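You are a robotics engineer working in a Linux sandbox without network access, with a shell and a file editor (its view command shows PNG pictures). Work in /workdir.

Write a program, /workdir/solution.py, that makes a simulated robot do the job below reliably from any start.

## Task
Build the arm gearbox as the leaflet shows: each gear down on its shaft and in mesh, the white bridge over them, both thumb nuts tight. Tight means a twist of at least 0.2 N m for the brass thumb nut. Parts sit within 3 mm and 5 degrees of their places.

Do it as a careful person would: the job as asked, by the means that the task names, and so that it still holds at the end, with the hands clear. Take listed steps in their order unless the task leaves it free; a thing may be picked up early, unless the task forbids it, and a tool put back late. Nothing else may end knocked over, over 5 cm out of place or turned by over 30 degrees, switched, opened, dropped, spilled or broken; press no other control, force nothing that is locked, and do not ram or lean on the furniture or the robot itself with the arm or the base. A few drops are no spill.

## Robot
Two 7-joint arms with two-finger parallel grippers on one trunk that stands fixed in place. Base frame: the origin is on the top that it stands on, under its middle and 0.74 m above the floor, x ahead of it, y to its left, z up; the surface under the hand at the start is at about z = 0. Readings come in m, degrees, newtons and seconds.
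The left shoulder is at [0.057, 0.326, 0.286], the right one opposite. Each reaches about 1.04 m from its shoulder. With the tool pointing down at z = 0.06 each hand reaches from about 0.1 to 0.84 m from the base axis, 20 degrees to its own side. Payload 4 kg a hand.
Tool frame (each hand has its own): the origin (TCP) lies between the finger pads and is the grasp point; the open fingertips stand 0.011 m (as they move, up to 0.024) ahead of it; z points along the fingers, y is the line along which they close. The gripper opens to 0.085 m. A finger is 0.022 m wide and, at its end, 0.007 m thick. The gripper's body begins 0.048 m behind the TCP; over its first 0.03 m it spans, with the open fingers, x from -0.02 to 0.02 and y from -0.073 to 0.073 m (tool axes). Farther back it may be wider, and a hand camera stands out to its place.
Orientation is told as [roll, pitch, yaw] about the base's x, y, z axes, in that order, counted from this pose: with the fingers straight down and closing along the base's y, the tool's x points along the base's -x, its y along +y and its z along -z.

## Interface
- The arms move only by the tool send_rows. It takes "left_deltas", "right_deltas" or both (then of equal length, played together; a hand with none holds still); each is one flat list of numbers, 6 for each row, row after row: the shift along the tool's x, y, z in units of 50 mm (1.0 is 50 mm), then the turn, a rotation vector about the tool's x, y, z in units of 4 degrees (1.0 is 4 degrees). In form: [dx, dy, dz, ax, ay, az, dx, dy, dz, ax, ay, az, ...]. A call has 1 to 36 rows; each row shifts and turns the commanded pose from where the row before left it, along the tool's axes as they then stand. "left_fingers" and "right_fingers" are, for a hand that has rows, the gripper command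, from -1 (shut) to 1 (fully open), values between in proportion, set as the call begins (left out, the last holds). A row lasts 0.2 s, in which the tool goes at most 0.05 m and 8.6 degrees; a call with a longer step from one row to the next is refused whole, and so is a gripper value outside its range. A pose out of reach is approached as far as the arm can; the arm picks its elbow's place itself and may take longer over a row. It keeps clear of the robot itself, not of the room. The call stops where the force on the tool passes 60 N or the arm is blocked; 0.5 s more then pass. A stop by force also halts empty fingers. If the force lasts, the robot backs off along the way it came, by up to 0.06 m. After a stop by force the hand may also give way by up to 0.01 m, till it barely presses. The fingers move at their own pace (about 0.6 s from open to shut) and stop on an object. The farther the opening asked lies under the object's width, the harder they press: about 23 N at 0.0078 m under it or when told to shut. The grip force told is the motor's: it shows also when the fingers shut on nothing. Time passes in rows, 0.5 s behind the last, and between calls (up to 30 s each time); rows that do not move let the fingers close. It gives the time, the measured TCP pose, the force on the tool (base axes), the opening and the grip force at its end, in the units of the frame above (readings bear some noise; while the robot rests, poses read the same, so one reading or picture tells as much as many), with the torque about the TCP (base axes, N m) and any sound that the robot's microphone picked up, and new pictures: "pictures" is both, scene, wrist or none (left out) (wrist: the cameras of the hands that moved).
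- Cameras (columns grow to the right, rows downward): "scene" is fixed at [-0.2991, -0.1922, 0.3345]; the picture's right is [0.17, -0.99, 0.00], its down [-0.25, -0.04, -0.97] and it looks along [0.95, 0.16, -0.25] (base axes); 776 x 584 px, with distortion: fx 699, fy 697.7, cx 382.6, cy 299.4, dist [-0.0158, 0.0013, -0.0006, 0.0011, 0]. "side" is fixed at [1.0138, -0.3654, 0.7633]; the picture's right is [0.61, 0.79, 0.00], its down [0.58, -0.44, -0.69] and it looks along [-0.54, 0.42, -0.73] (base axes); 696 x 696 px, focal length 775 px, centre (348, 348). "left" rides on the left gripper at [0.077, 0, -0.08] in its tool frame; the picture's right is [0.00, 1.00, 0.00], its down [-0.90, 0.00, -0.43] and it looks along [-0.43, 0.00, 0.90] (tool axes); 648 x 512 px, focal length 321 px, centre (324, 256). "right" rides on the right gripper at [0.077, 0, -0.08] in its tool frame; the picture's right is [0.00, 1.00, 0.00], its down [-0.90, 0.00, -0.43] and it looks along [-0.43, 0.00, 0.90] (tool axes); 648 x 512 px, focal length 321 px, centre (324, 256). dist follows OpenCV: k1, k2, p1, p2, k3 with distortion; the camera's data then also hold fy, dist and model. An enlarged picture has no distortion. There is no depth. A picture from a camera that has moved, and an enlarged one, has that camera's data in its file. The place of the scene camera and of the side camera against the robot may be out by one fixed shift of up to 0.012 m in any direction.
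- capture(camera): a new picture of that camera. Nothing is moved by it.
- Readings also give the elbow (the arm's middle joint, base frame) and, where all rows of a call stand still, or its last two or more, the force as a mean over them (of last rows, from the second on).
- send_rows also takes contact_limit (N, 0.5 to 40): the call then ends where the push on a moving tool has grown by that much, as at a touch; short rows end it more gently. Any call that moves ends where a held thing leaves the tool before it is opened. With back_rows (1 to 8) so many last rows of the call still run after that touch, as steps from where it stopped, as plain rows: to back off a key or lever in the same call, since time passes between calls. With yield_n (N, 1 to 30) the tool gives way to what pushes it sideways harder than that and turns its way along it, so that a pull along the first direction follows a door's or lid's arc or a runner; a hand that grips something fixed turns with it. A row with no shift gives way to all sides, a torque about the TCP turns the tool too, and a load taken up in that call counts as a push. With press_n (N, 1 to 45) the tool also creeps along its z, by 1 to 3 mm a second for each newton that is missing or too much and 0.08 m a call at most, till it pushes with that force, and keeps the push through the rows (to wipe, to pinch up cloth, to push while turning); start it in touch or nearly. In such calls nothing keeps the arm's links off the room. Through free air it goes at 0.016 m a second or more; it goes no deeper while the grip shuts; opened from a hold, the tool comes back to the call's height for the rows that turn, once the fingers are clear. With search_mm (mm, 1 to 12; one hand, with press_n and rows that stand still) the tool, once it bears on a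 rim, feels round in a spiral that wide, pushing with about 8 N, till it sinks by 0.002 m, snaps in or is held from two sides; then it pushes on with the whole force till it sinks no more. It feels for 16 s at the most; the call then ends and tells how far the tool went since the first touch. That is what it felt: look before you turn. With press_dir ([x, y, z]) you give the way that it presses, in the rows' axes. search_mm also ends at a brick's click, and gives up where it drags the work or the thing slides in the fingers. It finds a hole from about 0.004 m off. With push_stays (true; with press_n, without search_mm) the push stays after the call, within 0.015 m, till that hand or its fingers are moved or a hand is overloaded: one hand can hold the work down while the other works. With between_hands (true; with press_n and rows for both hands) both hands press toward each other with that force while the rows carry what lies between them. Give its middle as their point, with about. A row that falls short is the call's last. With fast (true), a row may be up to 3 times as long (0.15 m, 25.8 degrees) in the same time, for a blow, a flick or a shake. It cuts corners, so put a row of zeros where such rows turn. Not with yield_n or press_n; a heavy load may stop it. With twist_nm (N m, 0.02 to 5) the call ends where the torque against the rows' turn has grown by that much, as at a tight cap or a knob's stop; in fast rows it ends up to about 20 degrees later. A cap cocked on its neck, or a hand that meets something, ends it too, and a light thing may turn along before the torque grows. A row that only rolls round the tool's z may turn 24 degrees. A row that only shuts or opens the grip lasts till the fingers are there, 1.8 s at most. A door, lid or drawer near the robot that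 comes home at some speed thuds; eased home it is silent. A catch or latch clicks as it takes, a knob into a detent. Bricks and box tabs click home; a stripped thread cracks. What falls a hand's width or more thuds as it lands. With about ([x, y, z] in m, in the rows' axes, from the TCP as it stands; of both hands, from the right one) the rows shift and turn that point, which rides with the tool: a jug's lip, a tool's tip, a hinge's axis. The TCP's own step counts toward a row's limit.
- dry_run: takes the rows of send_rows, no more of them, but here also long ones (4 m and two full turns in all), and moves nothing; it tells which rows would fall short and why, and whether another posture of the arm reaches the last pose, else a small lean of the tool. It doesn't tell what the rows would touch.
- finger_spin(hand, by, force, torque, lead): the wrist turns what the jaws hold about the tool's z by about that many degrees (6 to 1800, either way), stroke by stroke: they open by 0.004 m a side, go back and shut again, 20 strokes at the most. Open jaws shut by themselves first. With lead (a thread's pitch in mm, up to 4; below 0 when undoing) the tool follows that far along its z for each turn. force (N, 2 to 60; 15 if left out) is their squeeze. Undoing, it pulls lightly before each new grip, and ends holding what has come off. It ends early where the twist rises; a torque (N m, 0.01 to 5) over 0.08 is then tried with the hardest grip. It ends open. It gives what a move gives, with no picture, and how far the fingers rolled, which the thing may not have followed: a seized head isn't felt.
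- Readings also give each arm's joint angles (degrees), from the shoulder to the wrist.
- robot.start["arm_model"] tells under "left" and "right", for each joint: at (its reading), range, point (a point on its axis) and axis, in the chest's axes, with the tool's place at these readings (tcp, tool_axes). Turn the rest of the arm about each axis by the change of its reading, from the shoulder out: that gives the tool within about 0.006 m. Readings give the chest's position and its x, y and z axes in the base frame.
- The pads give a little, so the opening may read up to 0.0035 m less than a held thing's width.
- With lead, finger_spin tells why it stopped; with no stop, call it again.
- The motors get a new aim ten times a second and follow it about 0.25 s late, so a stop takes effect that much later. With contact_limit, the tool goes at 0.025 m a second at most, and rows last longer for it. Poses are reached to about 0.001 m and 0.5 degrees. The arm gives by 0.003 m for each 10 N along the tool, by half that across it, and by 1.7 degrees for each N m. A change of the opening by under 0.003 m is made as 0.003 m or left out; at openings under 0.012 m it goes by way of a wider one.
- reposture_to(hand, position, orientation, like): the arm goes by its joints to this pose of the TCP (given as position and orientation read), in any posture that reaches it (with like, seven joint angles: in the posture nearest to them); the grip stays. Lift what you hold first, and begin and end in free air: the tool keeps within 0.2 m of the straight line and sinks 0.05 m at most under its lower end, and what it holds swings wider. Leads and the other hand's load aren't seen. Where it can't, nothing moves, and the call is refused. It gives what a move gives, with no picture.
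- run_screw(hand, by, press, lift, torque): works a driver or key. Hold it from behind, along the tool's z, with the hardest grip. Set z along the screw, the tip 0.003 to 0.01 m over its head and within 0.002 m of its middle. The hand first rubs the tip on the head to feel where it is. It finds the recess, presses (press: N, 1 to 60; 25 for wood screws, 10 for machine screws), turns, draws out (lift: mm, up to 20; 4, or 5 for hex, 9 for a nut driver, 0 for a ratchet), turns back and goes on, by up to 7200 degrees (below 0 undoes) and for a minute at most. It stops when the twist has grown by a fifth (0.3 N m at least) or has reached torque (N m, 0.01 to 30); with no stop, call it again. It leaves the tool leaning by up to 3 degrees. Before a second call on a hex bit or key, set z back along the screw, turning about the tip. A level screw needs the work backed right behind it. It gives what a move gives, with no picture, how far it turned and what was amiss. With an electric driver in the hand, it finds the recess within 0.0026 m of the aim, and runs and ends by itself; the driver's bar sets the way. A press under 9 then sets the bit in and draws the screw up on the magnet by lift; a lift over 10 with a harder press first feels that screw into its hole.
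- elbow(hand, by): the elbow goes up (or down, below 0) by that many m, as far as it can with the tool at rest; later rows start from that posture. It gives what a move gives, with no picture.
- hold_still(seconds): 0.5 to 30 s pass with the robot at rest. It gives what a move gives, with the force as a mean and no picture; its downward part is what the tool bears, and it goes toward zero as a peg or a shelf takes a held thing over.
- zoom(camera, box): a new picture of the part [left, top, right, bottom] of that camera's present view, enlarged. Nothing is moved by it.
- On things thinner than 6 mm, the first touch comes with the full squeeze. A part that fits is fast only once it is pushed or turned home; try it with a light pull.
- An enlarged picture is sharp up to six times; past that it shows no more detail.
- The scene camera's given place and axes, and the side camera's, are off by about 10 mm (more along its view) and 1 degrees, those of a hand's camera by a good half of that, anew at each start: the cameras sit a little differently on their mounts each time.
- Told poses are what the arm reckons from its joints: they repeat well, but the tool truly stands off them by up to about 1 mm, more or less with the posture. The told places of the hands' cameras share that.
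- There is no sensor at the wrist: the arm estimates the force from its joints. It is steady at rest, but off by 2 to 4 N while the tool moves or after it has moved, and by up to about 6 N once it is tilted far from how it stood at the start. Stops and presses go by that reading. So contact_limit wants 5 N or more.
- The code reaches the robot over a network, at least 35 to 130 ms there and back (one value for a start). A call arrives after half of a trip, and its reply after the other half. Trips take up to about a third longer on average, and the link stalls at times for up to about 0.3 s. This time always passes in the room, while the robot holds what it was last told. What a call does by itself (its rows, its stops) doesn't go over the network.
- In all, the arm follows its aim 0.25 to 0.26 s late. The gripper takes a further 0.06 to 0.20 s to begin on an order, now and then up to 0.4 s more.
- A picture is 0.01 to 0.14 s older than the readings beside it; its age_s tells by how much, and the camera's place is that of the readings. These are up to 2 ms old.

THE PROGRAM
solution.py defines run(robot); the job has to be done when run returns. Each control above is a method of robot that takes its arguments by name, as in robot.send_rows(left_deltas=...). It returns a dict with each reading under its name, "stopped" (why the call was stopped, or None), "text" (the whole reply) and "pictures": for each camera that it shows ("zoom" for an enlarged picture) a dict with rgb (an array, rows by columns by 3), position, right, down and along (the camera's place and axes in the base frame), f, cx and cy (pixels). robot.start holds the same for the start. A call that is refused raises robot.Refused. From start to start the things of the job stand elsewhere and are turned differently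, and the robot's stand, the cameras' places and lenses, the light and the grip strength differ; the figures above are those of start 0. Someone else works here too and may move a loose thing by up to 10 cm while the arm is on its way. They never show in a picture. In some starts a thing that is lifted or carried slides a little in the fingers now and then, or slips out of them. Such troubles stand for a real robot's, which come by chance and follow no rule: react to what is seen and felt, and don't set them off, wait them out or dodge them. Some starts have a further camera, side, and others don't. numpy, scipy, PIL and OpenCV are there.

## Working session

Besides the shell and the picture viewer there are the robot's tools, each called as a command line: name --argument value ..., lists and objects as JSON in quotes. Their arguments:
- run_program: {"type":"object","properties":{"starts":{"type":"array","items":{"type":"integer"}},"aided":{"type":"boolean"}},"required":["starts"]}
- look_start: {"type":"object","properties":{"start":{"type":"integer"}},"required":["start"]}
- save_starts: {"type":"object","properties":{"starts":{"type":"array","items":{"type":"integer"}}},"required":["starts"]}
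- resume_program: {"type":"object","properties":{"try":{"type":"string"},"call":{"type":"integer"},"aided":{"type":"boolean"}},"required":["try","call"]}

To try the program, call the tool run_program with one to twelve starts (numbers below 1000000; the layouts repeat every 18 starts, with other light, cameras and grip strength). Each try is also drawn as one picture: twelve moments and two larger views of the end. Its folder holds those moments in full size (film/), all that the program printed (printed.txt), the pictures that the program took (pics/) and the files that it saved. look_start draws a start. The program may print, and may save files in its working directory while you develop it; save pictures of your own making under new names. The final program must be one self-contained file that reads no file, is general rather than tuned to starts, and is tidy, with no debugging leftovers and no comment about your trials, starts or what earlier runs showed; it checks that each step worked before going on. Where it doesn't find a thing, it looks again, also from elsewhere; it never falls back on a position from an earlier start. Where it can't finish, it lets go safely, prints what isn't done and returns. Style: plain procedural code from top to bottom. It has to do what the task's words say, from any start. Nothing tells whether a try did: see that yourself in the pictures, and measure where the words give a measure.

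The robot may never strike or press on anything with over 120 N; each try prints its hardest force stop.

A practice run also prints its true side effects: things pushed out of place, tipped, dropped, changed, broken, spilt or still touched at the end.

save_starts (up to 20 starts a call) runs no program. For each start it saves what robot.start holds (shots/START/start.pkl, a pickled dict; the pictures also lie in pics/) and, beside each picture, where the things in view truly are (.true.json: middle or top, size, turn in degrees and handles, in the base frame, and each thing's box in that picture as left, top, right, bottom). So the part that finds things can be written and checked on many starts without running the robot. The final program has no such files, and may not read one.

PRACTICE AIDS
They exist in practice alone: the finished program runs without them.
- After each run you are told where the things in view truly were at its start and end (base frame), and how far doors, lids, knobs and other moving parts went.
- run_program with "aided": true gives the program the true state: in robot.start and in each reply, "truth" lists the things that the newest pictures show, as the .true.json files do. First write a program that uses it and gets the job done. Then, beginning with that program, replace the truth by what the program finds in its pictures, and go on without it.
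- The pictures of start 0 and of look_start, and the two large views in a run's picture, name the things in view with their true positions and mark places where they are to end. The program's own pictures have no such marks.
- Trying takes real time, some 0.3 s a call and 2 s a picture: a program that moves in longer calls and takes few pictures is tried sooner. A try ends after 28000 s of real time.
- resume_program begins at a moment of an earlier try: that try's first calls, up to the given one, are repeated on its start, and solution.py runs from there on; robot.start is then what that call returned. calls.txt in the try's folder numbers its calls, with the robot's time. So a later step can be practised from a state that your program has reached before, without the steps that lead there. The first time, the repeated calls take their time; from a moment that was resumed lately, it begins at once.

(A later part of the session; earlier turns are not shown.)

```bash
cd /workdir; ls; cat mk.sh; wc -l src/*.py; cat src/a_base.py
```

```text
dev
mk.sh
pics
runs
shots
solution.py
src
start0
cd /workdir; cat src/*.py > dev/sol.py; cat src/*.py dev/tail_log.py dev/${1:-run_full}.py > solution.py; python3 -c "import solution"
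  382 src/a_base.py
  320 src/b_see.py
  129 src/c_fit.py
  191 src/d_find.py
  175 src/e_grasp.py
  241 src/f_build.py
 1438 total
"""Builds the arm gearbox: four gears, the bridge and two thumb nuts, in the leaflet's order.

Lengths are in m and angles in degrees. A pose is a pair (position, 3 x 3 axes) in the base frame.
The board's and the frame's axes: x along the shafts from the motor end, y toward the leaflet, z up.
"""
from functools import cache
from itertools import product
from types import SimpleNamespace

import cv2
import numpy as np
from scipy import ndimage
from scipy.optimize import least_squares
from scipy.spatial.transform import Rotation

X, Y, Z = np.eye(3)
ORIGIN = (np.zeros(3), np.eye(3))
ALL_WAYS = np.array([[np.sqrt(1 - z * z) * np.cos(2.4 * i), np.sqrt(1 - z * z) * np.sin(2.4 * i), z]
                     for i, z in enumerate(np.linspace(1, -1, 500))])
DOWN = np.diag([-1.0, 1.0, -1.0])
SIDE = {"left": 1, "right": -1}
CAMERA_MOUNT = (np.array([0.077, 0.0, -0.08]),
                Rotation.from_matrix(np.c_[[0, 1, 0], [-0.9032, 0, -0.4292], [-0.4292, 0, 0.9032]]).as_matrix())
# The gripper's body, the camera, the wrist's sensor and the wrist, as boxes in the tool's axes.
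HAND_BOXES = (([-0.02, -0.073, -0.08], [0.02, 0.073, -0.048]), ([-0.055, -0.038, -0.15], [0.038, 0.038, -0.072]),
              ([0.03, -0.024, -0.115], [0.1, 0.024, -0.068]), ([0.03, -0.046, -0.165], [0.085, 0.046, -0.12]),
              ([-0.042, -0.042, -0.35], [0.042, 0.042, -0.15]))
OPEN = 0.085
TRAVEL_Z = 0.18
SET_DOWN_PITCH = (-42, 60)
TIGHT, THREAD_PITCH = 0.2, 0.001

BOARD_HALF, BOARD_TOP, BOARD_COLOUR = np.array([0.36, 0.15]), 0.01, np.array([0.77, 1.0, 1.13])
FRAME_ON_BOARD = np.array([0.0, -0.03, 0.0])
LEAFLET_FOOT, LEAFLET_LEAN = 0.195, 28.0
RESTS, WALLS = (0.162, 0.288), (0.6, 0.44)
PLATE_HALF, PLATE_TOP, PLATE_UNDER = np.array([0.104, 0.03]), 0.064, 0.058
AROUND_FRAME = [[x, y, z] for x in (-0.125, 0.125) for y in (-0.055, 0.055) for z in (0.07, 0.1)]
POSTS, POST_TOP, STUD_TOP = (-0.0918, 0.0918), 0.103, 0.12
# For each gear: its shaft's place along the frame, and the heights of the shaft's collar and tip.
SHAFTS = {"pinion": (-0.0516, 0.065, 0.086), "blue gear": (-0.0172, 0.065, 0.11),
          "yellow gear": (0.0172, 0.0745, 0.11), "green gear": (0.0516, 0.084, 0.11)}

# A part's origin is the middle of its underside. Rings and rims are level circles (x, y, z, radius): the rings span
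# its outline, the rims are sharp edges on its upper or lower face. Holds are (height, width), the best one first.
BORE = [(0, 0, 0.018, 0.00314), (0, 0, 0, 0.00314)]
WHEEL = [(0, 0, 0.0006, 0.0254), (0, 0, 0.0069, 0.0257), (0, 0, 0.018, 0.011)]
PINION = SimpleNamespace(name="pinion", colour="orange", holds=[(0.0135, 0.015), (0.004, 0.023)],
                         rims=[*BORE, (0, 0, 0.018, 0.00755)],
                         rings=[(0, 0, 0.0004, 0.0112), (0, 0, 0.0067, 0.0116), (0, 0, 0.018, 0.0075)])
BLUE, YELLOW, GREEN = (SimpleNamespace(name=colour + " gear", colour=colour, holds=[(0.0135, 0.023), (0.004, 0.051)],
                                       rims=BORE, rings=WHEEL) for colour in ("blue", "yellow", "green"))
BRIDGE = SimpleNamespace(name="bridge", colour="white", holds=[(0.0025, 0.024)],
                         rims=[(s * x, 0, 0.009, 0.00325) for x in (0.0172, 0.0516, 0.0918) for s in (-1, 1)],
                         rings=[(x, y, z, 0) for x in (-0.103, 0.103) for y in (-0.012, 0.012) for z in (0, 0.009)])
NUT = SimpleNamespace(name="thumb nut", colour="yellow", holds=[(0.0097, 0.0265)],
                      rims=[(0, 0, 0.014, 0.0033), (0, 0, 0.014, 0.0128), (0, 0, 0, 0.0033), (0, 0, 0.004, 0.0128)],
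                      rings=[(0, 0, 0, 0.006), (0, 0, 0.0046, 0.01325), (0, 0, 0.0132, 0.01325)])


class Trouble(Exception):
    """A step did not work out."""


# ---------------------------------------------------------------- geometry

def unit(v):
    return np.asarray(v, float) / (np.linalg.norm(v, axis=-1, keepdims=True) + 1e-12)


def turn(axis, degrees):
    return Rotation.from_rotvec(unit(axis) * np.radians(degrees)).as_matrix()


def turn_by(vector):
    return Rotation.from_rotvec(vector).as_matrix()


def wrap(degrees):
    return (degrees + 180) % 360 - 180


def heading_of(v):
    return np.degrees(np.arctan2(v[1], v[0]))


def angle_between(a, b):
    return np.degrees(np.arccos(np.clip(unit(a) @ unit(b), -1, 1)))


def angle_about(a, b, axis):
    return np.degrees(np.arctan2(np.cross(a, b) @ axis, a @ b - (a @ axis) * (b @ axis)))


def swing(a, b):
    """The rotation vector that takes direction a to direction b by the shortest way."""
    return unit(np.cross(a, b) + 1e-9 * X) * np.radians(angle_between(a, b))


def out_of(pose, points):
    return np.asarray(points) @ pose[1].T + pose[0]


def into(pose, points):
    return (np.asarray(points) - pose[0]) @ pose[1]


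def chain(outer, inner):
    return out_of(outer, inner[0]), outer[1] @ inner[1]


def inverse(pose):
    return -pose[0] @ pose[1], pose[1].T


def shifted(pose, shift):
    return pose[0] + shift, pose[1]


def at_height(pose, z):
    return np.array([pose[0][0], pose[0][1], z]), pose[1]


def overhead(pose):
    """The pose, raised to the height of travel if it lies lower."""
    return at_height(pose, max(pose[0][2], TRAVEL_Z))


def nudged(pose, change):
    """The pose shifted along and turned about its own axes by the six numbers of change."""
    return chain(pose, (change[:3], turn_by(change[3:6])))


def between(a, b, t):
    return a[0] + t * (b[0] - a[0]), a[1] @ turn_by(t * Rotation.from_matrix(a[1].T @ b[1]).as_rotvec())


def box(pose, low, high):
    low, high = np.minimum(low, high), np.maximum(low, high)
    return (out_of(pose, (low + high) / 2), pose[1]), (high - low) / 2


def cylinder(pose, x, radius, low, high):
    return (out_of(pose, [x, 0, (low + high) / 2]), pose[1]), np.array([radius, (high - low) / 2])


def part_solid(part, pose, margin=0.0):
    rings = np.array(part.rings)
    if part is BRIDGE:
        return box(pose, rings[0, :3] - margin, rings[-1, :3] + margin)
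    return cylinder(pose, 0, rings[:, 3].max() + margin, -margin, rings[-1, 2] + margin)


def distance_to(solid, points):
    """How far the points are outside a box (three half sizes) or a cylinder (radius, half height)."""
    pose, half = solid
    local = np.abs(into(pose, points))
    if len(half) == 2:
        local = np.stack([np.hypot(local[..., 0], local[..., 1]), local[..., 2]], -1)
    beyond = local - half
    return np.linalg.norm(np.maximum(beyond, 0), axis=-1) + np.minimum(beyond.max(-1), 0)


def hidden(eye, points, solids, margin=0.0):
    """Which of the points the box around one of the solids hides from the eye."""
    result = np.zeros(len(points), bool)
    for pose, half in solids:
        start, half = into(pose, eye), half[[0, -2, -1]]
        way = into(pose, points) - start + 1e-12
        a, b = (-half - margin - start) / way, (half + margin - start) / way
        enter, leave = np.minimum(a, b).max(1), np.maximum(a, b).min(1)
        result |= (enter < leave) & (enter < 0.995) & (leave > 0)
    return result


# ---------------------------------------------------------------- the arms

def fingertip(gap):
    """How far the fingertips stand ahead of the TCP at this opening."""
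    return np.interp(gap, [0, 0.025, 0.04, 0.05, 0.06, 0.073, 0.085],
                     [0.0244, 0.024, 0.0227, 0.0212, 0.0187, 0.0152, 0.011])


def finger_boxes(tool, gap):
    tip, half = fingertip(gap), gap / 2
    return [box(tool, [-x, s * inner, back], [x, s * outer, front]) for s in (-1, 1)
            for x, inner, outer, back, front in ((0.011, half, half + 0.0075, tip - 0.038, tip),
                                                 (0.009, half, half + 0.015, tip - 0.038, tip - 0.006),
                                                 (0.019, half, half + 0.032, -0.06, tip - 0.037))]


def camera_toward(heading, pitch=0.0):
    """Tool axes with the fingers down and the camera on the side of this heading."""
    return turn(Z, heading - 180) @ DOWN @ turn(Y, pitch)


def arm_lengths(start, hand):
    model = start["arm_model"][hand]
    joints = np.array(model["point"])
    return SimpleNamespace(shoulder=np.r_[joints[0, :2], joints[1, 2]] + start["chest position"],
                           upper=np.linalg.norm(joints[3] - joints[1]), fore=np.linalg.norm(joints[5] - joints[3]),
                           hand=np.linalg.norm(model["tcp"] - joints[5]))


def posture(job, hand, tool):
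    """The joint angles that reach this pose with the elbow straight up."""
    arm, along = job.arms[hand], tool[1][:, 2]
    wrist = tool[0] - arm.hand * along - arm.shoulder
    span, outward = np.linalg.norm(wrist), unit(wrist * [1, 1, 0])
    bend = np.arccos(np.clip((span ** 2 - arm.upper ** 2 - arm.fore ** 2) / (2 * arm.upper * arm.fore), -1, 1))
    lean = np.arccos(wrist[2] / span) - np.arctan2(arm.fore * np.sin(bend), arm.upper + arm.fore * np.cos(bend))
    fore = np.sin(lean + bend) * outward + np.cos(lean + bend) * Z
    hinge = unit(np.cross(fore, along))
    s = SIDE[hand]
    return np.array([-s * heading_of(wrist), np.degrees(lean), 0.0, np.degrees(bend),
                     s * angle_about(np.cross(Z, outward), hinge, fore), angle_between(fore, along),
                     s * angle_about(-hinge, tool[1][:, 1], along)])


def strain(job, hand, tool):
    """About 0 for a pose that the arm takes with ease, more near its limits, infinite beyond them."""
    heading, _, _, bend, roll, flex, twist = np.abs(posture(job, hand, tool))
    wrist = tool[0] - job.arms[hand].hand * tool[1][:, 2]
    across = -min(SIDE[hand] * tool[0][1], SIDE[hand] * wrist[1])
    if not (22 < bend < 141 and 16 < flex < 110 and roll < 80 and twist < 155 and heading < 100 and across < 0.27):
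        return np.inf
    return ((twist / 130) ** 4 + (roll / 70) ** 4 + max(0, 28 - flex) / 12 + max(0, 40 - bend) / 20
            + max(0, bend - 135) / 12 + max(0, across - 0.12) / 0.05)


def lattice(solid, spacing):
    pose, half = solid
    steps = [np.linspace(-h, h, int(2 * h / spacing) + 2) for h in half[[0, -2, -1]]]
    return out_of(pose, np.stack(np.meshgrid(*steps), -1).reshape(-1, 3))


@cache
def hand_points(gap):
    """Points all over the fingers, and all over the rest of the hand, in the tool's axes."""
    return (np.concatenate([lattice(solid, 0.012) for solid in finger_boxes(ORIGIN, gap)]),
            np.concatenate([lattice(box(ORIGIN, low, high), 0.03) for low, high in HAND_BOXES]))


def room_at(tool, points, solids):
    placed = out_of(tool, points)
    return min(distance_to(solid, placed).min() for solid in solids)


def measured(job, hand):
    axes = Rotation.from_euler("xyz", job.now[hand + "_orientation"], degrees=True).as_matrix() @ DOWN
    return np.array(job.now[hand + "_position"], float), axes


def gap_of(job, hand):
    return job.now[hand + "_finger_gap"]


def follow(job, hand, poses, gap=None, **options):
    """Takes the tool through the poses, one a row, and tells why it was stopped, if it was.

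    Rows count from the commanded pose, which no reading gives: job.aim keeps track of it.
    """
    if gap is not None:
        options[hand + "_fingers"] = float(np.clip(2 * gap / OPEN - 1, -1, 1))
    for first in range(0, len(poses), 36):
        begin, rows = job.aim[hand], []
        last = begin
        for pose in poses[first:first + 36]:
            shift, axes = chain(inverse(last), pose)
            rows += [*(shift / 0.05), *(Rotation.from_matrix(axes).as_rotvec(degrees=True) / 4)]
            last = pose
        job.now = job.robot.send_rows(**{hand + "_deltas": [float(v) for v in rows]}, **options)
        here = measured(job, hand)
        miss = np.r_[into(last, here[0]), Rotation.from_matrix(last[1].T @ here[1]).as_rotvec()]
        way = unit(last[0] - begin[0])
        if "row's line" in (job.now["stopped"] or "") and np.allclose(begin[1], last[1], atol=0.02):
            job.aim[hand] = (begin[0] + way * (way @ (here[0] - begin[0])), last[1])
        elif job.now["stopped"] or "press_n" in options or np.linalg.norm(miss * [1, 1, 1, 0.1, 0.1, 0.1]) > 0.004:
            job.aim[hand] = here
        else:
            job.aim[hand] = nudged(last, 0.25 * miss)
            continue
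        return job.now["stopped"] or (None if "press_n" in options else "the hand fell short")
    return None


def way_to(job, hand, goal, step):
    begin = job.aim[hand]
    turned = np.degrees(Rotation.from_matrix(begin[1].T @ goal[1]).magnitude())
    count = int(max(np.linalg.norm(goal[0] - begin[0]) / step, turned / 8)) + 1
    return [between(begin, goal, i / count) for i in range(1, count + 1)]


def move(job, hand, goal, gap=None, step=0.03, **options):
    """A short, straight move through free air."""
    stopped = follow(job, hand, way_to(job, hand, goal, step), gap, **options)
    if stopped:
        raise Trouble(f"the {hand} hand did not get there ({stopped})")


def feel(job, hand, goal, force=6.0, step=0.004):
    """A slow move that ends at a touch; tells whether it touched."""
    follow(job, hand, way_to(job, hand, goal, step), contact_limit=force)
    return bool(job.now["stopped"])


def press(job, hand, poses, force, **options):
    """Follows the poses while pushing straight down, however the tool leans."""
    follow(job, hand, poses, press_n=force, press_dir=(-Z @ job.aim[hand][1]).tolist(), **options)


def set_fingers(job, hand, gap):
    follow(job, hand, [job.aim[hand]] * 2, gap)


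def settle(job):
    job.now = job.robot.hold_still(seconds=0.5)


def take_posture(job, hand, pose, joints=None):
    joints = posture(job, hand, pose) if joints is None else joints
    angles = Rotation.from_matrix(pose[1] @ DOWN).as_euler("xyz", degrees=True)
    job.now = job.robot.reposture_to(hand=hand, position=pose[0].tolist(), orientation=angles.tolist(),
                                     like=joints.tolist())
    job.aim[hand] = measured(job, hand) if job.now["stopped"] else pose
    if job.now["stopped"]:
        raise Trouble(f"the {hand} hand did not get there ({job.now['stopped']})")


def cross(job, hand, goal):
    """A long move, made by the joints in short legs: rows would let the elbow swing out toward the walls."""
    begin, arm = job.aim[hand], job.arms[hand]
    first, last = (posture(job, hand, pose)[6] for pose in (begin, goal))
    count = int(np.linalg.norm(goal[0] - begin[0]) / 0.17) + 1
    for t in np.arange(1, count) / count:
        place = begin[0] + t * (goal[0] - begin[0])
        axes = turn_by(t * swing(begin[1][:, 2], goal[1][:, 2])) @ begin[1]
        outward = (place - arm.hand * axes[:, 2] - arm.shoulder) * [1, 1, 0]
        place += unit(outward) * max(0, 0.25 - np.linalg.norm(outward))
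        twist = first + t * (last - first) - posture(job, hand, (place, axes))[6]
        take_posture(job, hand, (place, axes @ turn(Z, SIDE[hand] * twist)))
    take_posture(job, hand, goal)


def rise(job, hand):
    if job.aim[hand][0][2] < TRAVEL_Z - 0.01:
        move(job, hand, overhead(job.aim[hand]))


def travel(job, hand, goal):
    """Up, across above everything on the board, and down to the goal. The other hand is parked first."""
    if job.working not in (None, hand):
        park(job, job.working)
    job.working = hand
    rise(job, hand)
    if job.part is None and gap_of(job, hand) < OPEN - 0.01:
        set_fingers(job, hand, OPEN)
    above = overhead(goal)
    if np.linalg.norm(above[0] - job.aim[hand][0]) > 0.002 or not np.allclose(above[1], job.aim[hand][1], atol=0.02):
        cross(job, hand, above)
    if goal[0][2] < TRAVEL_Z:
        move(job, hand, goal)


def parking(hand):
    return np.array([0.3, 0.4 * SIDE[hand], 0.31]), camera_toward(0)


def park(job, hand):
    travel(job, hand, parking(hand))
    job.working = None


def fold(job, hand):
    """Folds the arm up over its own base, with the elbow low and the wrist bent the way it is."""
    folded = np.array([0.15, 0.33 * SIDE[hand], 0.27]), camera_toward(25 * SIDE[hand])
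    joints = posture(job, hand, folded)
    if job.now[hand + "_joint angles"][5] < 0:
        joints[4:] = np.copysign(170, job.now[hand + "_joint angles"][4]), -joints[5], wrap(joints[6] + 180)
    take_posture(job, hand, folded, joints)
```

```bash
cd /workdir; cat src/b_see.py
```

```text
# ---------------------------------------------------------------- pictures

def view_of(picture, eye=None, gains=1):
    """A picture with its camera; the eye's axes are the picture's right, its down and the way it looks."""
    told = (np.array(picture["position"]), np.c_[picture["right"], picture["down"], picture["along"]])
    rgb = cv2.GaussianBlur((picture["rgb"] * gains).astype(np.float32), (0, 0), 0.9)
    return SimpleNamespace(rgb=rgb, eye=eye or told, f=picture["f"], size=np.array(rgb.shape[1::-1]),
                           centre=np.array([picture["cx"], picture["cy"]]) - 0.5, screens=[])


def pixels_of(view, points, eye=None):
    local = into(eye or view.eye, points)
    return view.centre + view.f * local[..., :2] / np.maximum(local[..., 2:], 1e-3)


def rays_of(view, pixels):
    flat = (np.asarray(pixels) - view.centre) / view.f
    return unit(np.concatenate([flat, np.ones_like(flat[..., :1])], -1) @ view.eye[1].T)


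def in_picture(view, pixels, border=2):
    return ((pixels >= border) & (pixels <= view.size - 1 - border)).all(-1)


def sample(image, pixels):
    """The image's values at a two-dimensional array of pixels."""
    pixels = pixels.astype(np.float32)
    if pixels.size == 0:
        return np.zeros(pixels.shape[:2] + image.shape[2:])
    return cv2.remap(image, pixels[..., 0], pixels[..., 1], cv2.INTER_CUBIC, borderMode=cv2.BORDER_REPLICATE)


def ball(centre, radius):
    return centre + radius * np.r_[np.eye(3), -np.eye(3)]


def look(job, hand, points=None):
    """A picture by the hand's camera, enlarged to the points if there are any."""
    settle(job)
    tool = measured(job, hand)
    eye = chain(tool, job.mount.get(hand, CAMERA_MOUNT))
    if points is None:
        picture = job.robot.capture(camera=hand)["pictures"][hand]
    else:
        lens = job.lens[hand]
        pixels = np.clip(pixels_of(lens, points, eye), 0, lens.size)
        half = lens.size * np.clip((np.ptp(pixels, axis=0) / lens.size).max(), 1 / 6, 1) / 2
        middle = np.clip((pixels.min(0) + pixels.max(0)) / 2, half, lens.size - half)
        corners = [int(round(v)) for v in (*(middle - half), *(middle + half))]
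        picture = job.robot.zoom(camera=hand, box=corners)["pictures"]["zoom"]
    view = view_of(picture, eye, job.gains.get(hand, 1))
    view.tool, view.screens = tool, finger_boxes(tool, gap_of(job, hand))
    return view


def opened(mask, size):
    """The mask without what is thinner than this."""
    return cv2.morphologyEx(mask.astype(np.uint8), cv2.MORPH_OPEN, np.ones((size, size), np.uint8))


def colour_mask(view, colour):
    r, g, b = np.moveaxis(view.rgb + 3, 2, 0)
    if colour == "blue":
        return (b > 1.45 * g) & (b > 2.1 * r)
    if colour == "green":
        return (g > 1.5 * r) & (g > 1.22 * b)
    if colour == "orange":
        plain = (r > np.where(r > 225, 1.3, 1.45) * g) & (r > 1.8 * b)
        glaring = (r > 1.2 * g) & (r > 1.2 * b) & (r - g > 1.5 * (g - b)) & (r > 50)
        return plain | (opened(glaring & ~plain, 5) > 0)
    if colour == "yellow":
        return (g > np.where(g > 215, 1.35, 1.75) * b) & (r > 0.9 * g) & (r < 1.45 * g)
    return (r > 0.89 * g) & (r < 1.08 * g) & (b > 0.88 * g) & (b < 1.08 * g) & (g > 90)


def edge_normals(view, points, tangents):
    pixels = pixels_of(view, points)
    along = unit(pixels_of(view, points + 1e-4 * tangents) - pixels)
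    return pixels, along[:, ::-1] * [-1, 1]


def nearest_edges(view, points, tangents, reach):
    """For points on a model's edges: those near a true edge, that edge's pixels, and the normals."""
    pixels, normals = edge_normals(view, points, tangents)
    steps = np.arange(-reach - 1, reach + 1.01, 0.2)
    lines = sample(view.rgb, pixels[:, None] + normals[:, None] * steps[:, None])
    slope = np.linalg.norm(lines[:, 5:] - lines[:, :-5], axis=2)
    best = slope.argmax(1)
    good = in_picture(view, pixels, reach + 2) & (slope.max(1) > 4) & (best > 0) & (best < slope.shape[1] - 1)
    return points[good], (pixels + normals * (steps[best] + 0.5)[:, None])[good], normals[good]


def line_edge(a, b, count):
    a, b = np.array(a), np.array(b)
    return np.c_[a + np.linspace(0.06, 0.94, count)[:, None] * (b - a), np.tile(unit(b - a), (count, 1))]


def circle_edge(x, y, z, radius, count):
    t = np.linspace(0, 2 * np.pi, count, endpoint=False)
    return np.c_[x + radius * np.cos(t), y + radius * np.sin(t), z + 0 * t, -np.sin(t), np.cos(t), 0 * t]


def placed_edges(view, pose, edges, margin):
    """The points and tangents of a model's edges at this pose, without those behind the fingers."""
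    points = out_of(pose, edges[:, :3])
    shown = ~hidden(view.eye[0], points, view.screens, margin)
    return points[shown], edges[shown, 3:] @ pose[1].T


def robust_fit(misses, start, doubt, scale):
    """The change that makes the misses small and keeps within the doubt. Misses over the scale count little."""
    def costs(change):
        errors = misses(change) / scale
        return np.r_[scale * np.sign(errors) * np.sqrt(np.log1p(errors ** 2)), change / doubt]

    return least_squares(costs, start, x_scale=doubt, max_nfev=20).x


# ---------------------------------------------------------------- the board and the frame

def leaflet_pose(board):
    return chain(board, (LEAFLET_FOOT * Y, turn(X, -LEAFLET_LEAN)))


def ink_share(view, board):
    """How much print on white paper shows where the leaflet would stand by this board."""
    grey = view.rgb.min(2)
    paper = cv2.morphologyEx(grey, cv2.MORPH_CLOSE, np.ones((9, 9), np.uint8))
    pixels = pixels_of(view, lattice(box(leaflet_pose(board), [-0.15, 0, 0.03], [0.15, 0, 0.27]), 0.006))
    return (sample(np.float32((paper > 110) & (grey < 0.8 * paper)), pixels[None]) * in_picture(view, pixels)).mean()


def find_board(views):
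    """The board's pose, from a plan of where the pictures show board and where bare table; or None."""
    cell, middle = 0.005, np.array([0.45, 0.0, 0.0])
    steps = np.arange(-130, 131) * cell
    grid = np.stack([*np.meshgrid(steps, steps, indexing="ij"), np.full((261, 261), BOARD_TOP)], -1)
    plan = np.zeros((261, 261), np.float32)
    for view in views:
        pixels = pixels_of(view, middle + grid)
        r, g, b = np.moveaxis(sample(view.rgb, pixels).clip(1), 2, 0)
        blueness = np.where((r < 0.92 * g) & (r > 0.6 * g) & (g > 45) & in_picture(view, pixels), np.log(b / g), 9)
        # The board is bluer than the table by a known step, whatever the camera's colour cast.
        split = max(np.arange(-0.06, 0.125, 0.01),
                    key=lambda s: sum(np.sqrt((np.abs(blueness - s - step) < 0.03).sum()) for step in (-0.08, 0.08)))
        plan += np.abs(blueness - split - 0.11) < 0.09
        plan -= np.abs(blueness - split + 0.11) < 0.09
    window = [int(2 * half / cell) | 1 for half in BOARD_HALF[::-1]]
    best, found = 0.08, []
    for yaw in range(0, 180, 2):
        axes = turn(Z, yaw)
        area = cv2.boxFilter(sample(plan, (grid @ axes.T)[..., 1::-1] / cell + 130), -1, window, normalize=False)
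        i, j = np.unravel_index(area.argmax(), area.shape)
        if area[i, j] * cell ** 2 > best:
            best = area[i, j] * cell ** 2
            found = [(middle + axes @ [steps[i], steps[j], 0], turn(Z, yaw + flip)) for flip in (0, 180)]
    return max(found, key=lambda board: sum(ink_share(view, board) for view in views), default=None)


def frame_edges(eye, built):
    """The edges of the frame that show well from this place once these steps are done, in the frame's axes."""
    length, width = PLATE_HALF
    edges, rods = [], []
    for s in (-1, 1):
        z = PLATE_UNDER if s * eye[1] > width else PLATE_TOP
        edges.append(line_edge([-length, s * width, z], [length, s * width, z], 40))
        if s * eye[0] < length - 0.01:
            edges.append(line_edge([s * length, -width, PLATE_TOP], [s * length, width, PLATE_TOP], 16))
    for x in POSTS:
        rods += [(x, 0.007, PLATE_TOP, POST_TOP), (x, 0.0029, POST_TOP, STUD_TOP)]
        edges += [circle_edge(x, 0, POST_TOP, 0.007, 16), circle_edge(x, 0, STUD_TOP, 0.002, 10)]
    for x, collar, tip in SHAFTS.values():
        rods.append((x, 0.003, collar, tip))
        edges += [circle_edge(x, 0, collar, 0.006, 12), circle_edge(x, 0, tip, 0.002, 10)]
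    for x, radius, low, high in rods:
        aside = radius * unit(np.cross(Z, eye - x * X))
        edges += [line_edge([x, 0, low] + s * aside, [x, 0, high] + s * aside, 10) for s in (-1, 1)]
    edges = np.concatenate(edges)
    solids = [part_solid(step.part, step.seat) for step in built]
    edges = edges[~hidden(eye, edges[:, :3], solids, 0.001)]
    for i, step in enumerate(built):
        if step.part is BRIDGE:
            corners = np.array(BRIDGE.rings)[[1, 3, 7, 5, 1], :3]
            top = np.concatenate([circle_edge(*rim, 16) for rim in BRIDGE.rims]
                                 + [line_edge(a, b, 16) for a, b in zip(corners, corners[1:])])
            top[:, :3] += step.seat[0]
            edges = np.r_[edges, top[~hidden(eye, top[:, :3], solids[i + 1:], 0.001)]]
    return edges


def spot_frame(view, built, guess, reach):
    """Where within reach of the guess the frame's edges lie best on those of this picture."""
    soft = cv2.GaussianBlur(view.rgb, (0, 0), 2.0)
    slopes = [cv2.Sobel(soft, cv2.CV_32F, *order, scale=1 / 8) for order in ((1, 0), (0, 1))]
    steps = np.arange(-reach, reach + 0.001, 0.0015)
    shifts = np.array([[x, y, 0] for x in steps for y in steps])
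    best = (-1.0, guess)
    for yaw in np.linspace(-125 * reach, 125 * reach, int(reach / 0.012) * 2 + 3):
        pose = (guess[0], turn(Z, yaw) @ guess[1])
        points, tangents = placed_edges(view, pose, frame_edges(into(pose, view.eye[0]), built)[::2], 0.003)
        if len(points) < 10:
            continue
        normals = edge_normals(view, points, tangents)[1]
        pixels = pixels_of(view, points + shifts[:, None])
        right, down = (sample(slope, pixels) for slope in slopes)
        across, along = (np.tanh(np.linalg.norm(right * way[:, :1] + down * way[:, 1:], axis=2) / 5)
                         for way in (normals, normals[:, ::-1] * [-1, 1]))
        score = ((across - along) * in_picture(view, pixels)).mean(1) - 0.2 * np.linalg.norm(shifts, axis=1)
        if score.max() > best[0]:
            best = (score.max(), shifted(pose, shifts[score.argmax()]))
    return best[1]


def fit_frame(views, built, mount, guess, reach):
    """The camera's place on the hand and the frame's pose that explain all views, and the share of edges met.
    A single view leaves the camera's place as it is given."""
    def poses(change):
        return nudged(mount, change[:6] * several), nudged(guess, np.r_[change[6:8], 0, 0, 0, change[8]])

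    def misses(change):
        camera, frame = poses(change)
        return np.concatenate([((pixels_of(view, out_of(frame, points), chain(view.tool, camera)) - pixels)
                                * normals).sum(1) for view, (points, pixels, normals) in zip(views, matches)])

    several, matches = len(views) > 1, []
    doubt = np.array([0.02, 0.02, 0.02, 0.03, 0.03, 0.03, 0.1, 0.1, 0.3])
    marks = np.repeat([[x, y, z] for x in POSTS for y, z in ((-0.03, 0.06), (0.03, 0.06), (0, 0.11))], 2, 0)
    for view in views:
        view.eye = chain(view.tool, mount)
        pixels = pixels_of(view, out_of(spot_frame(view, built, guess, reach), marks))
        matches.append((marks, pixels, np.tile(np.eye(2), (6, 1)) / 6))
    change = robust_fit(misses, np.zeros(9), doubt, 3)
    for span in (10, 7, 5, 3, 2, 2) if several else (4, 3, 2, 2):
        camera, frame = poses(change)
        matches, count = [], 0
        for view in views:
            view.eye = chain(view.tool, camera)
            points, tangents = placed_edges(view, frame, frame_edges(into(frame, view.eye[0]), built), 0.002)
            count += in_picture(view, pixels_of(view, points)).sum()
            points, pixels, normals = nearest_edges(view, points, tangents, span)
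            matches.append((into(frame, points), pixels, normals))
        change = robust_fit(misses, change, doubt, span / 4)
    return *poses(change), (np.abs(misses(change)) < 1).sum() / max(count, 100)


def white_balance(views, frame):
    """The gains that give the board around the frame its true colour."""
    points = out_of(frame, [[x, y, BOARD_TOP] for x in np.linspace(-0.15, 0.15, 20) for y in (-0.1, -0.08, 0.08, 0.1)])
    colours = []
    for view in views:
        pixels = pixels_of(view, points)
        shown = in_picture(view, pixels) & ~hidden(view.eye[0], points, view.screens, 0.01)
        colours += list(sample(view.rgb, pixels[None])[0][shown])
    colour = np.median(np.array(colours) / np.array(colours)[:, [1]].clip(1), 0)
    return BOARD_COLOUR / colour


def calibrate(job, hand):
    """Looks at the bare frame from several sides, to learn where it stands and how the camera sits on the hand."""
    middle = job.frame[0] + 0.08 * Z
    outward = heading_of(middle - job.arms[hand].shoulder)
    for offset, distance, first_reach in ((0, 0.21, 0.045), (20, 0.26, 0.12)):
        views, fits = [], []
        for heading, pitch, slant in ((-110, 0, 22), (-55, -15, 35), (0, 0, 12), (55, 15, 8), (110, 0, 28)):
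            heading = outward + SIDE[hand] * (offset - heading)
            axes = camera_toward(heading, pitch)
            place = middle + turn(Z, heading) @ turn(Y, slant) @ (distance * Z) - axes @ CAMERA_MOUNT[0]
            travel(job, hand, overhead((place, axes)))
            views.append(look(job, hand, None if offset else out_of(job.frame, AROUND_FRAME)))
        for depth in (-0.01, 0.01):
            mount, frame = nudged(CAMERA_MOUNT, np.r_[depth * Z, 0, 0, 0]), job.frame
            for reach, flip in ((first_reach, 0), (0.012, 0), (0.012, 180), (0.012, 180)):
                mount, frame, share = fit_frame(views, [], mount, (frame[0], turn(Z, flip) @ frame[1]), reach)
                fits.append((mount, frame, share))
        mount, frame, share = max(fits, key=lambda fit: fit[2])
        print(f"{hand} hand: frame at {frame[0].round(4)}, {share:.0%} of its edges met")
        if share > 0.45:
            job.mount[hand], job.frame, job.gains[hand] = mount, frame, white_balance(views, frame)
            board = shifted(frame, -frame[1] @ FRAME_ON_BOARD)
            if np.allclose(board[0], job.board[0], atol=0.045) and np.allclose(board[1], job.board[1], atol=0.1):
                job.board = board
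            return
    raise Trouble(f"the {hand} camera does not find the frame")


def get_ready(job):
    """Finds the board and brings the arms into working order. An arm on the leaflet's side stands under
    the wall shelf, where its elbow has no room: it only keeps out of the way."""
    views = [view_of(picture) for picture in job.robot.start["pictures"].values()]
    job.board = find_board(views)
    for hand in SIDE:
        if job.board is None:
            move(job, hand, (np.array([0.38, 0.14 * SIDE[hand], 0.32]), job.aim[hand][1]))
            views += [look(job, hand), view_of(job.robot.capture(camera="scene")["pictures"]["scene"])]
            job.board = find_board(views)
    if job.board is None:
        raise Trouble("the board is not to be seen")
    job.frame = chain(job.board, shifted(ORIGIN, FRAME_ON_BOARD))
    free = [hand for hand in SIDE if into(job.board, job.arms[hand].shoulder)[1] < LEAFLET_FOOT]
    for hand in SIDE:
        place, axes = job.aim[hand]
        if hand in free:
            move(job, hand, (np.array([0.36, 0.25 * SIDE[hand], 0.31]), axes))
        elif place[0] > 0.22:
            move(job, hand, at_height(job.aim[hand], np.clip(place[2], 0.31, 0.35)))
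            fold(job, hand)
    for hand in free:
        take_posture(job, hand, parking(hand), posture(job, hand, parking(hand)))
        job.hands.append(hand)


def new_job(robot):
    job = SimpleNamespace(robot=robot, now=robot.start, hands=[], working=None, mount={}, gains={},
                          board=None, frame=None, loose=[], built=[], part=None, held=None, tries=0)
    job.arms = {hand: arm_lengths(robot.start, hand) for hand in SIDE}
    job.aim = {hand: measured(job, hand) for hand in SIDE}
    job.lens = {hand: view_of(robot.start["pictures"][hand]) for hand in SIDE}
    return job
```

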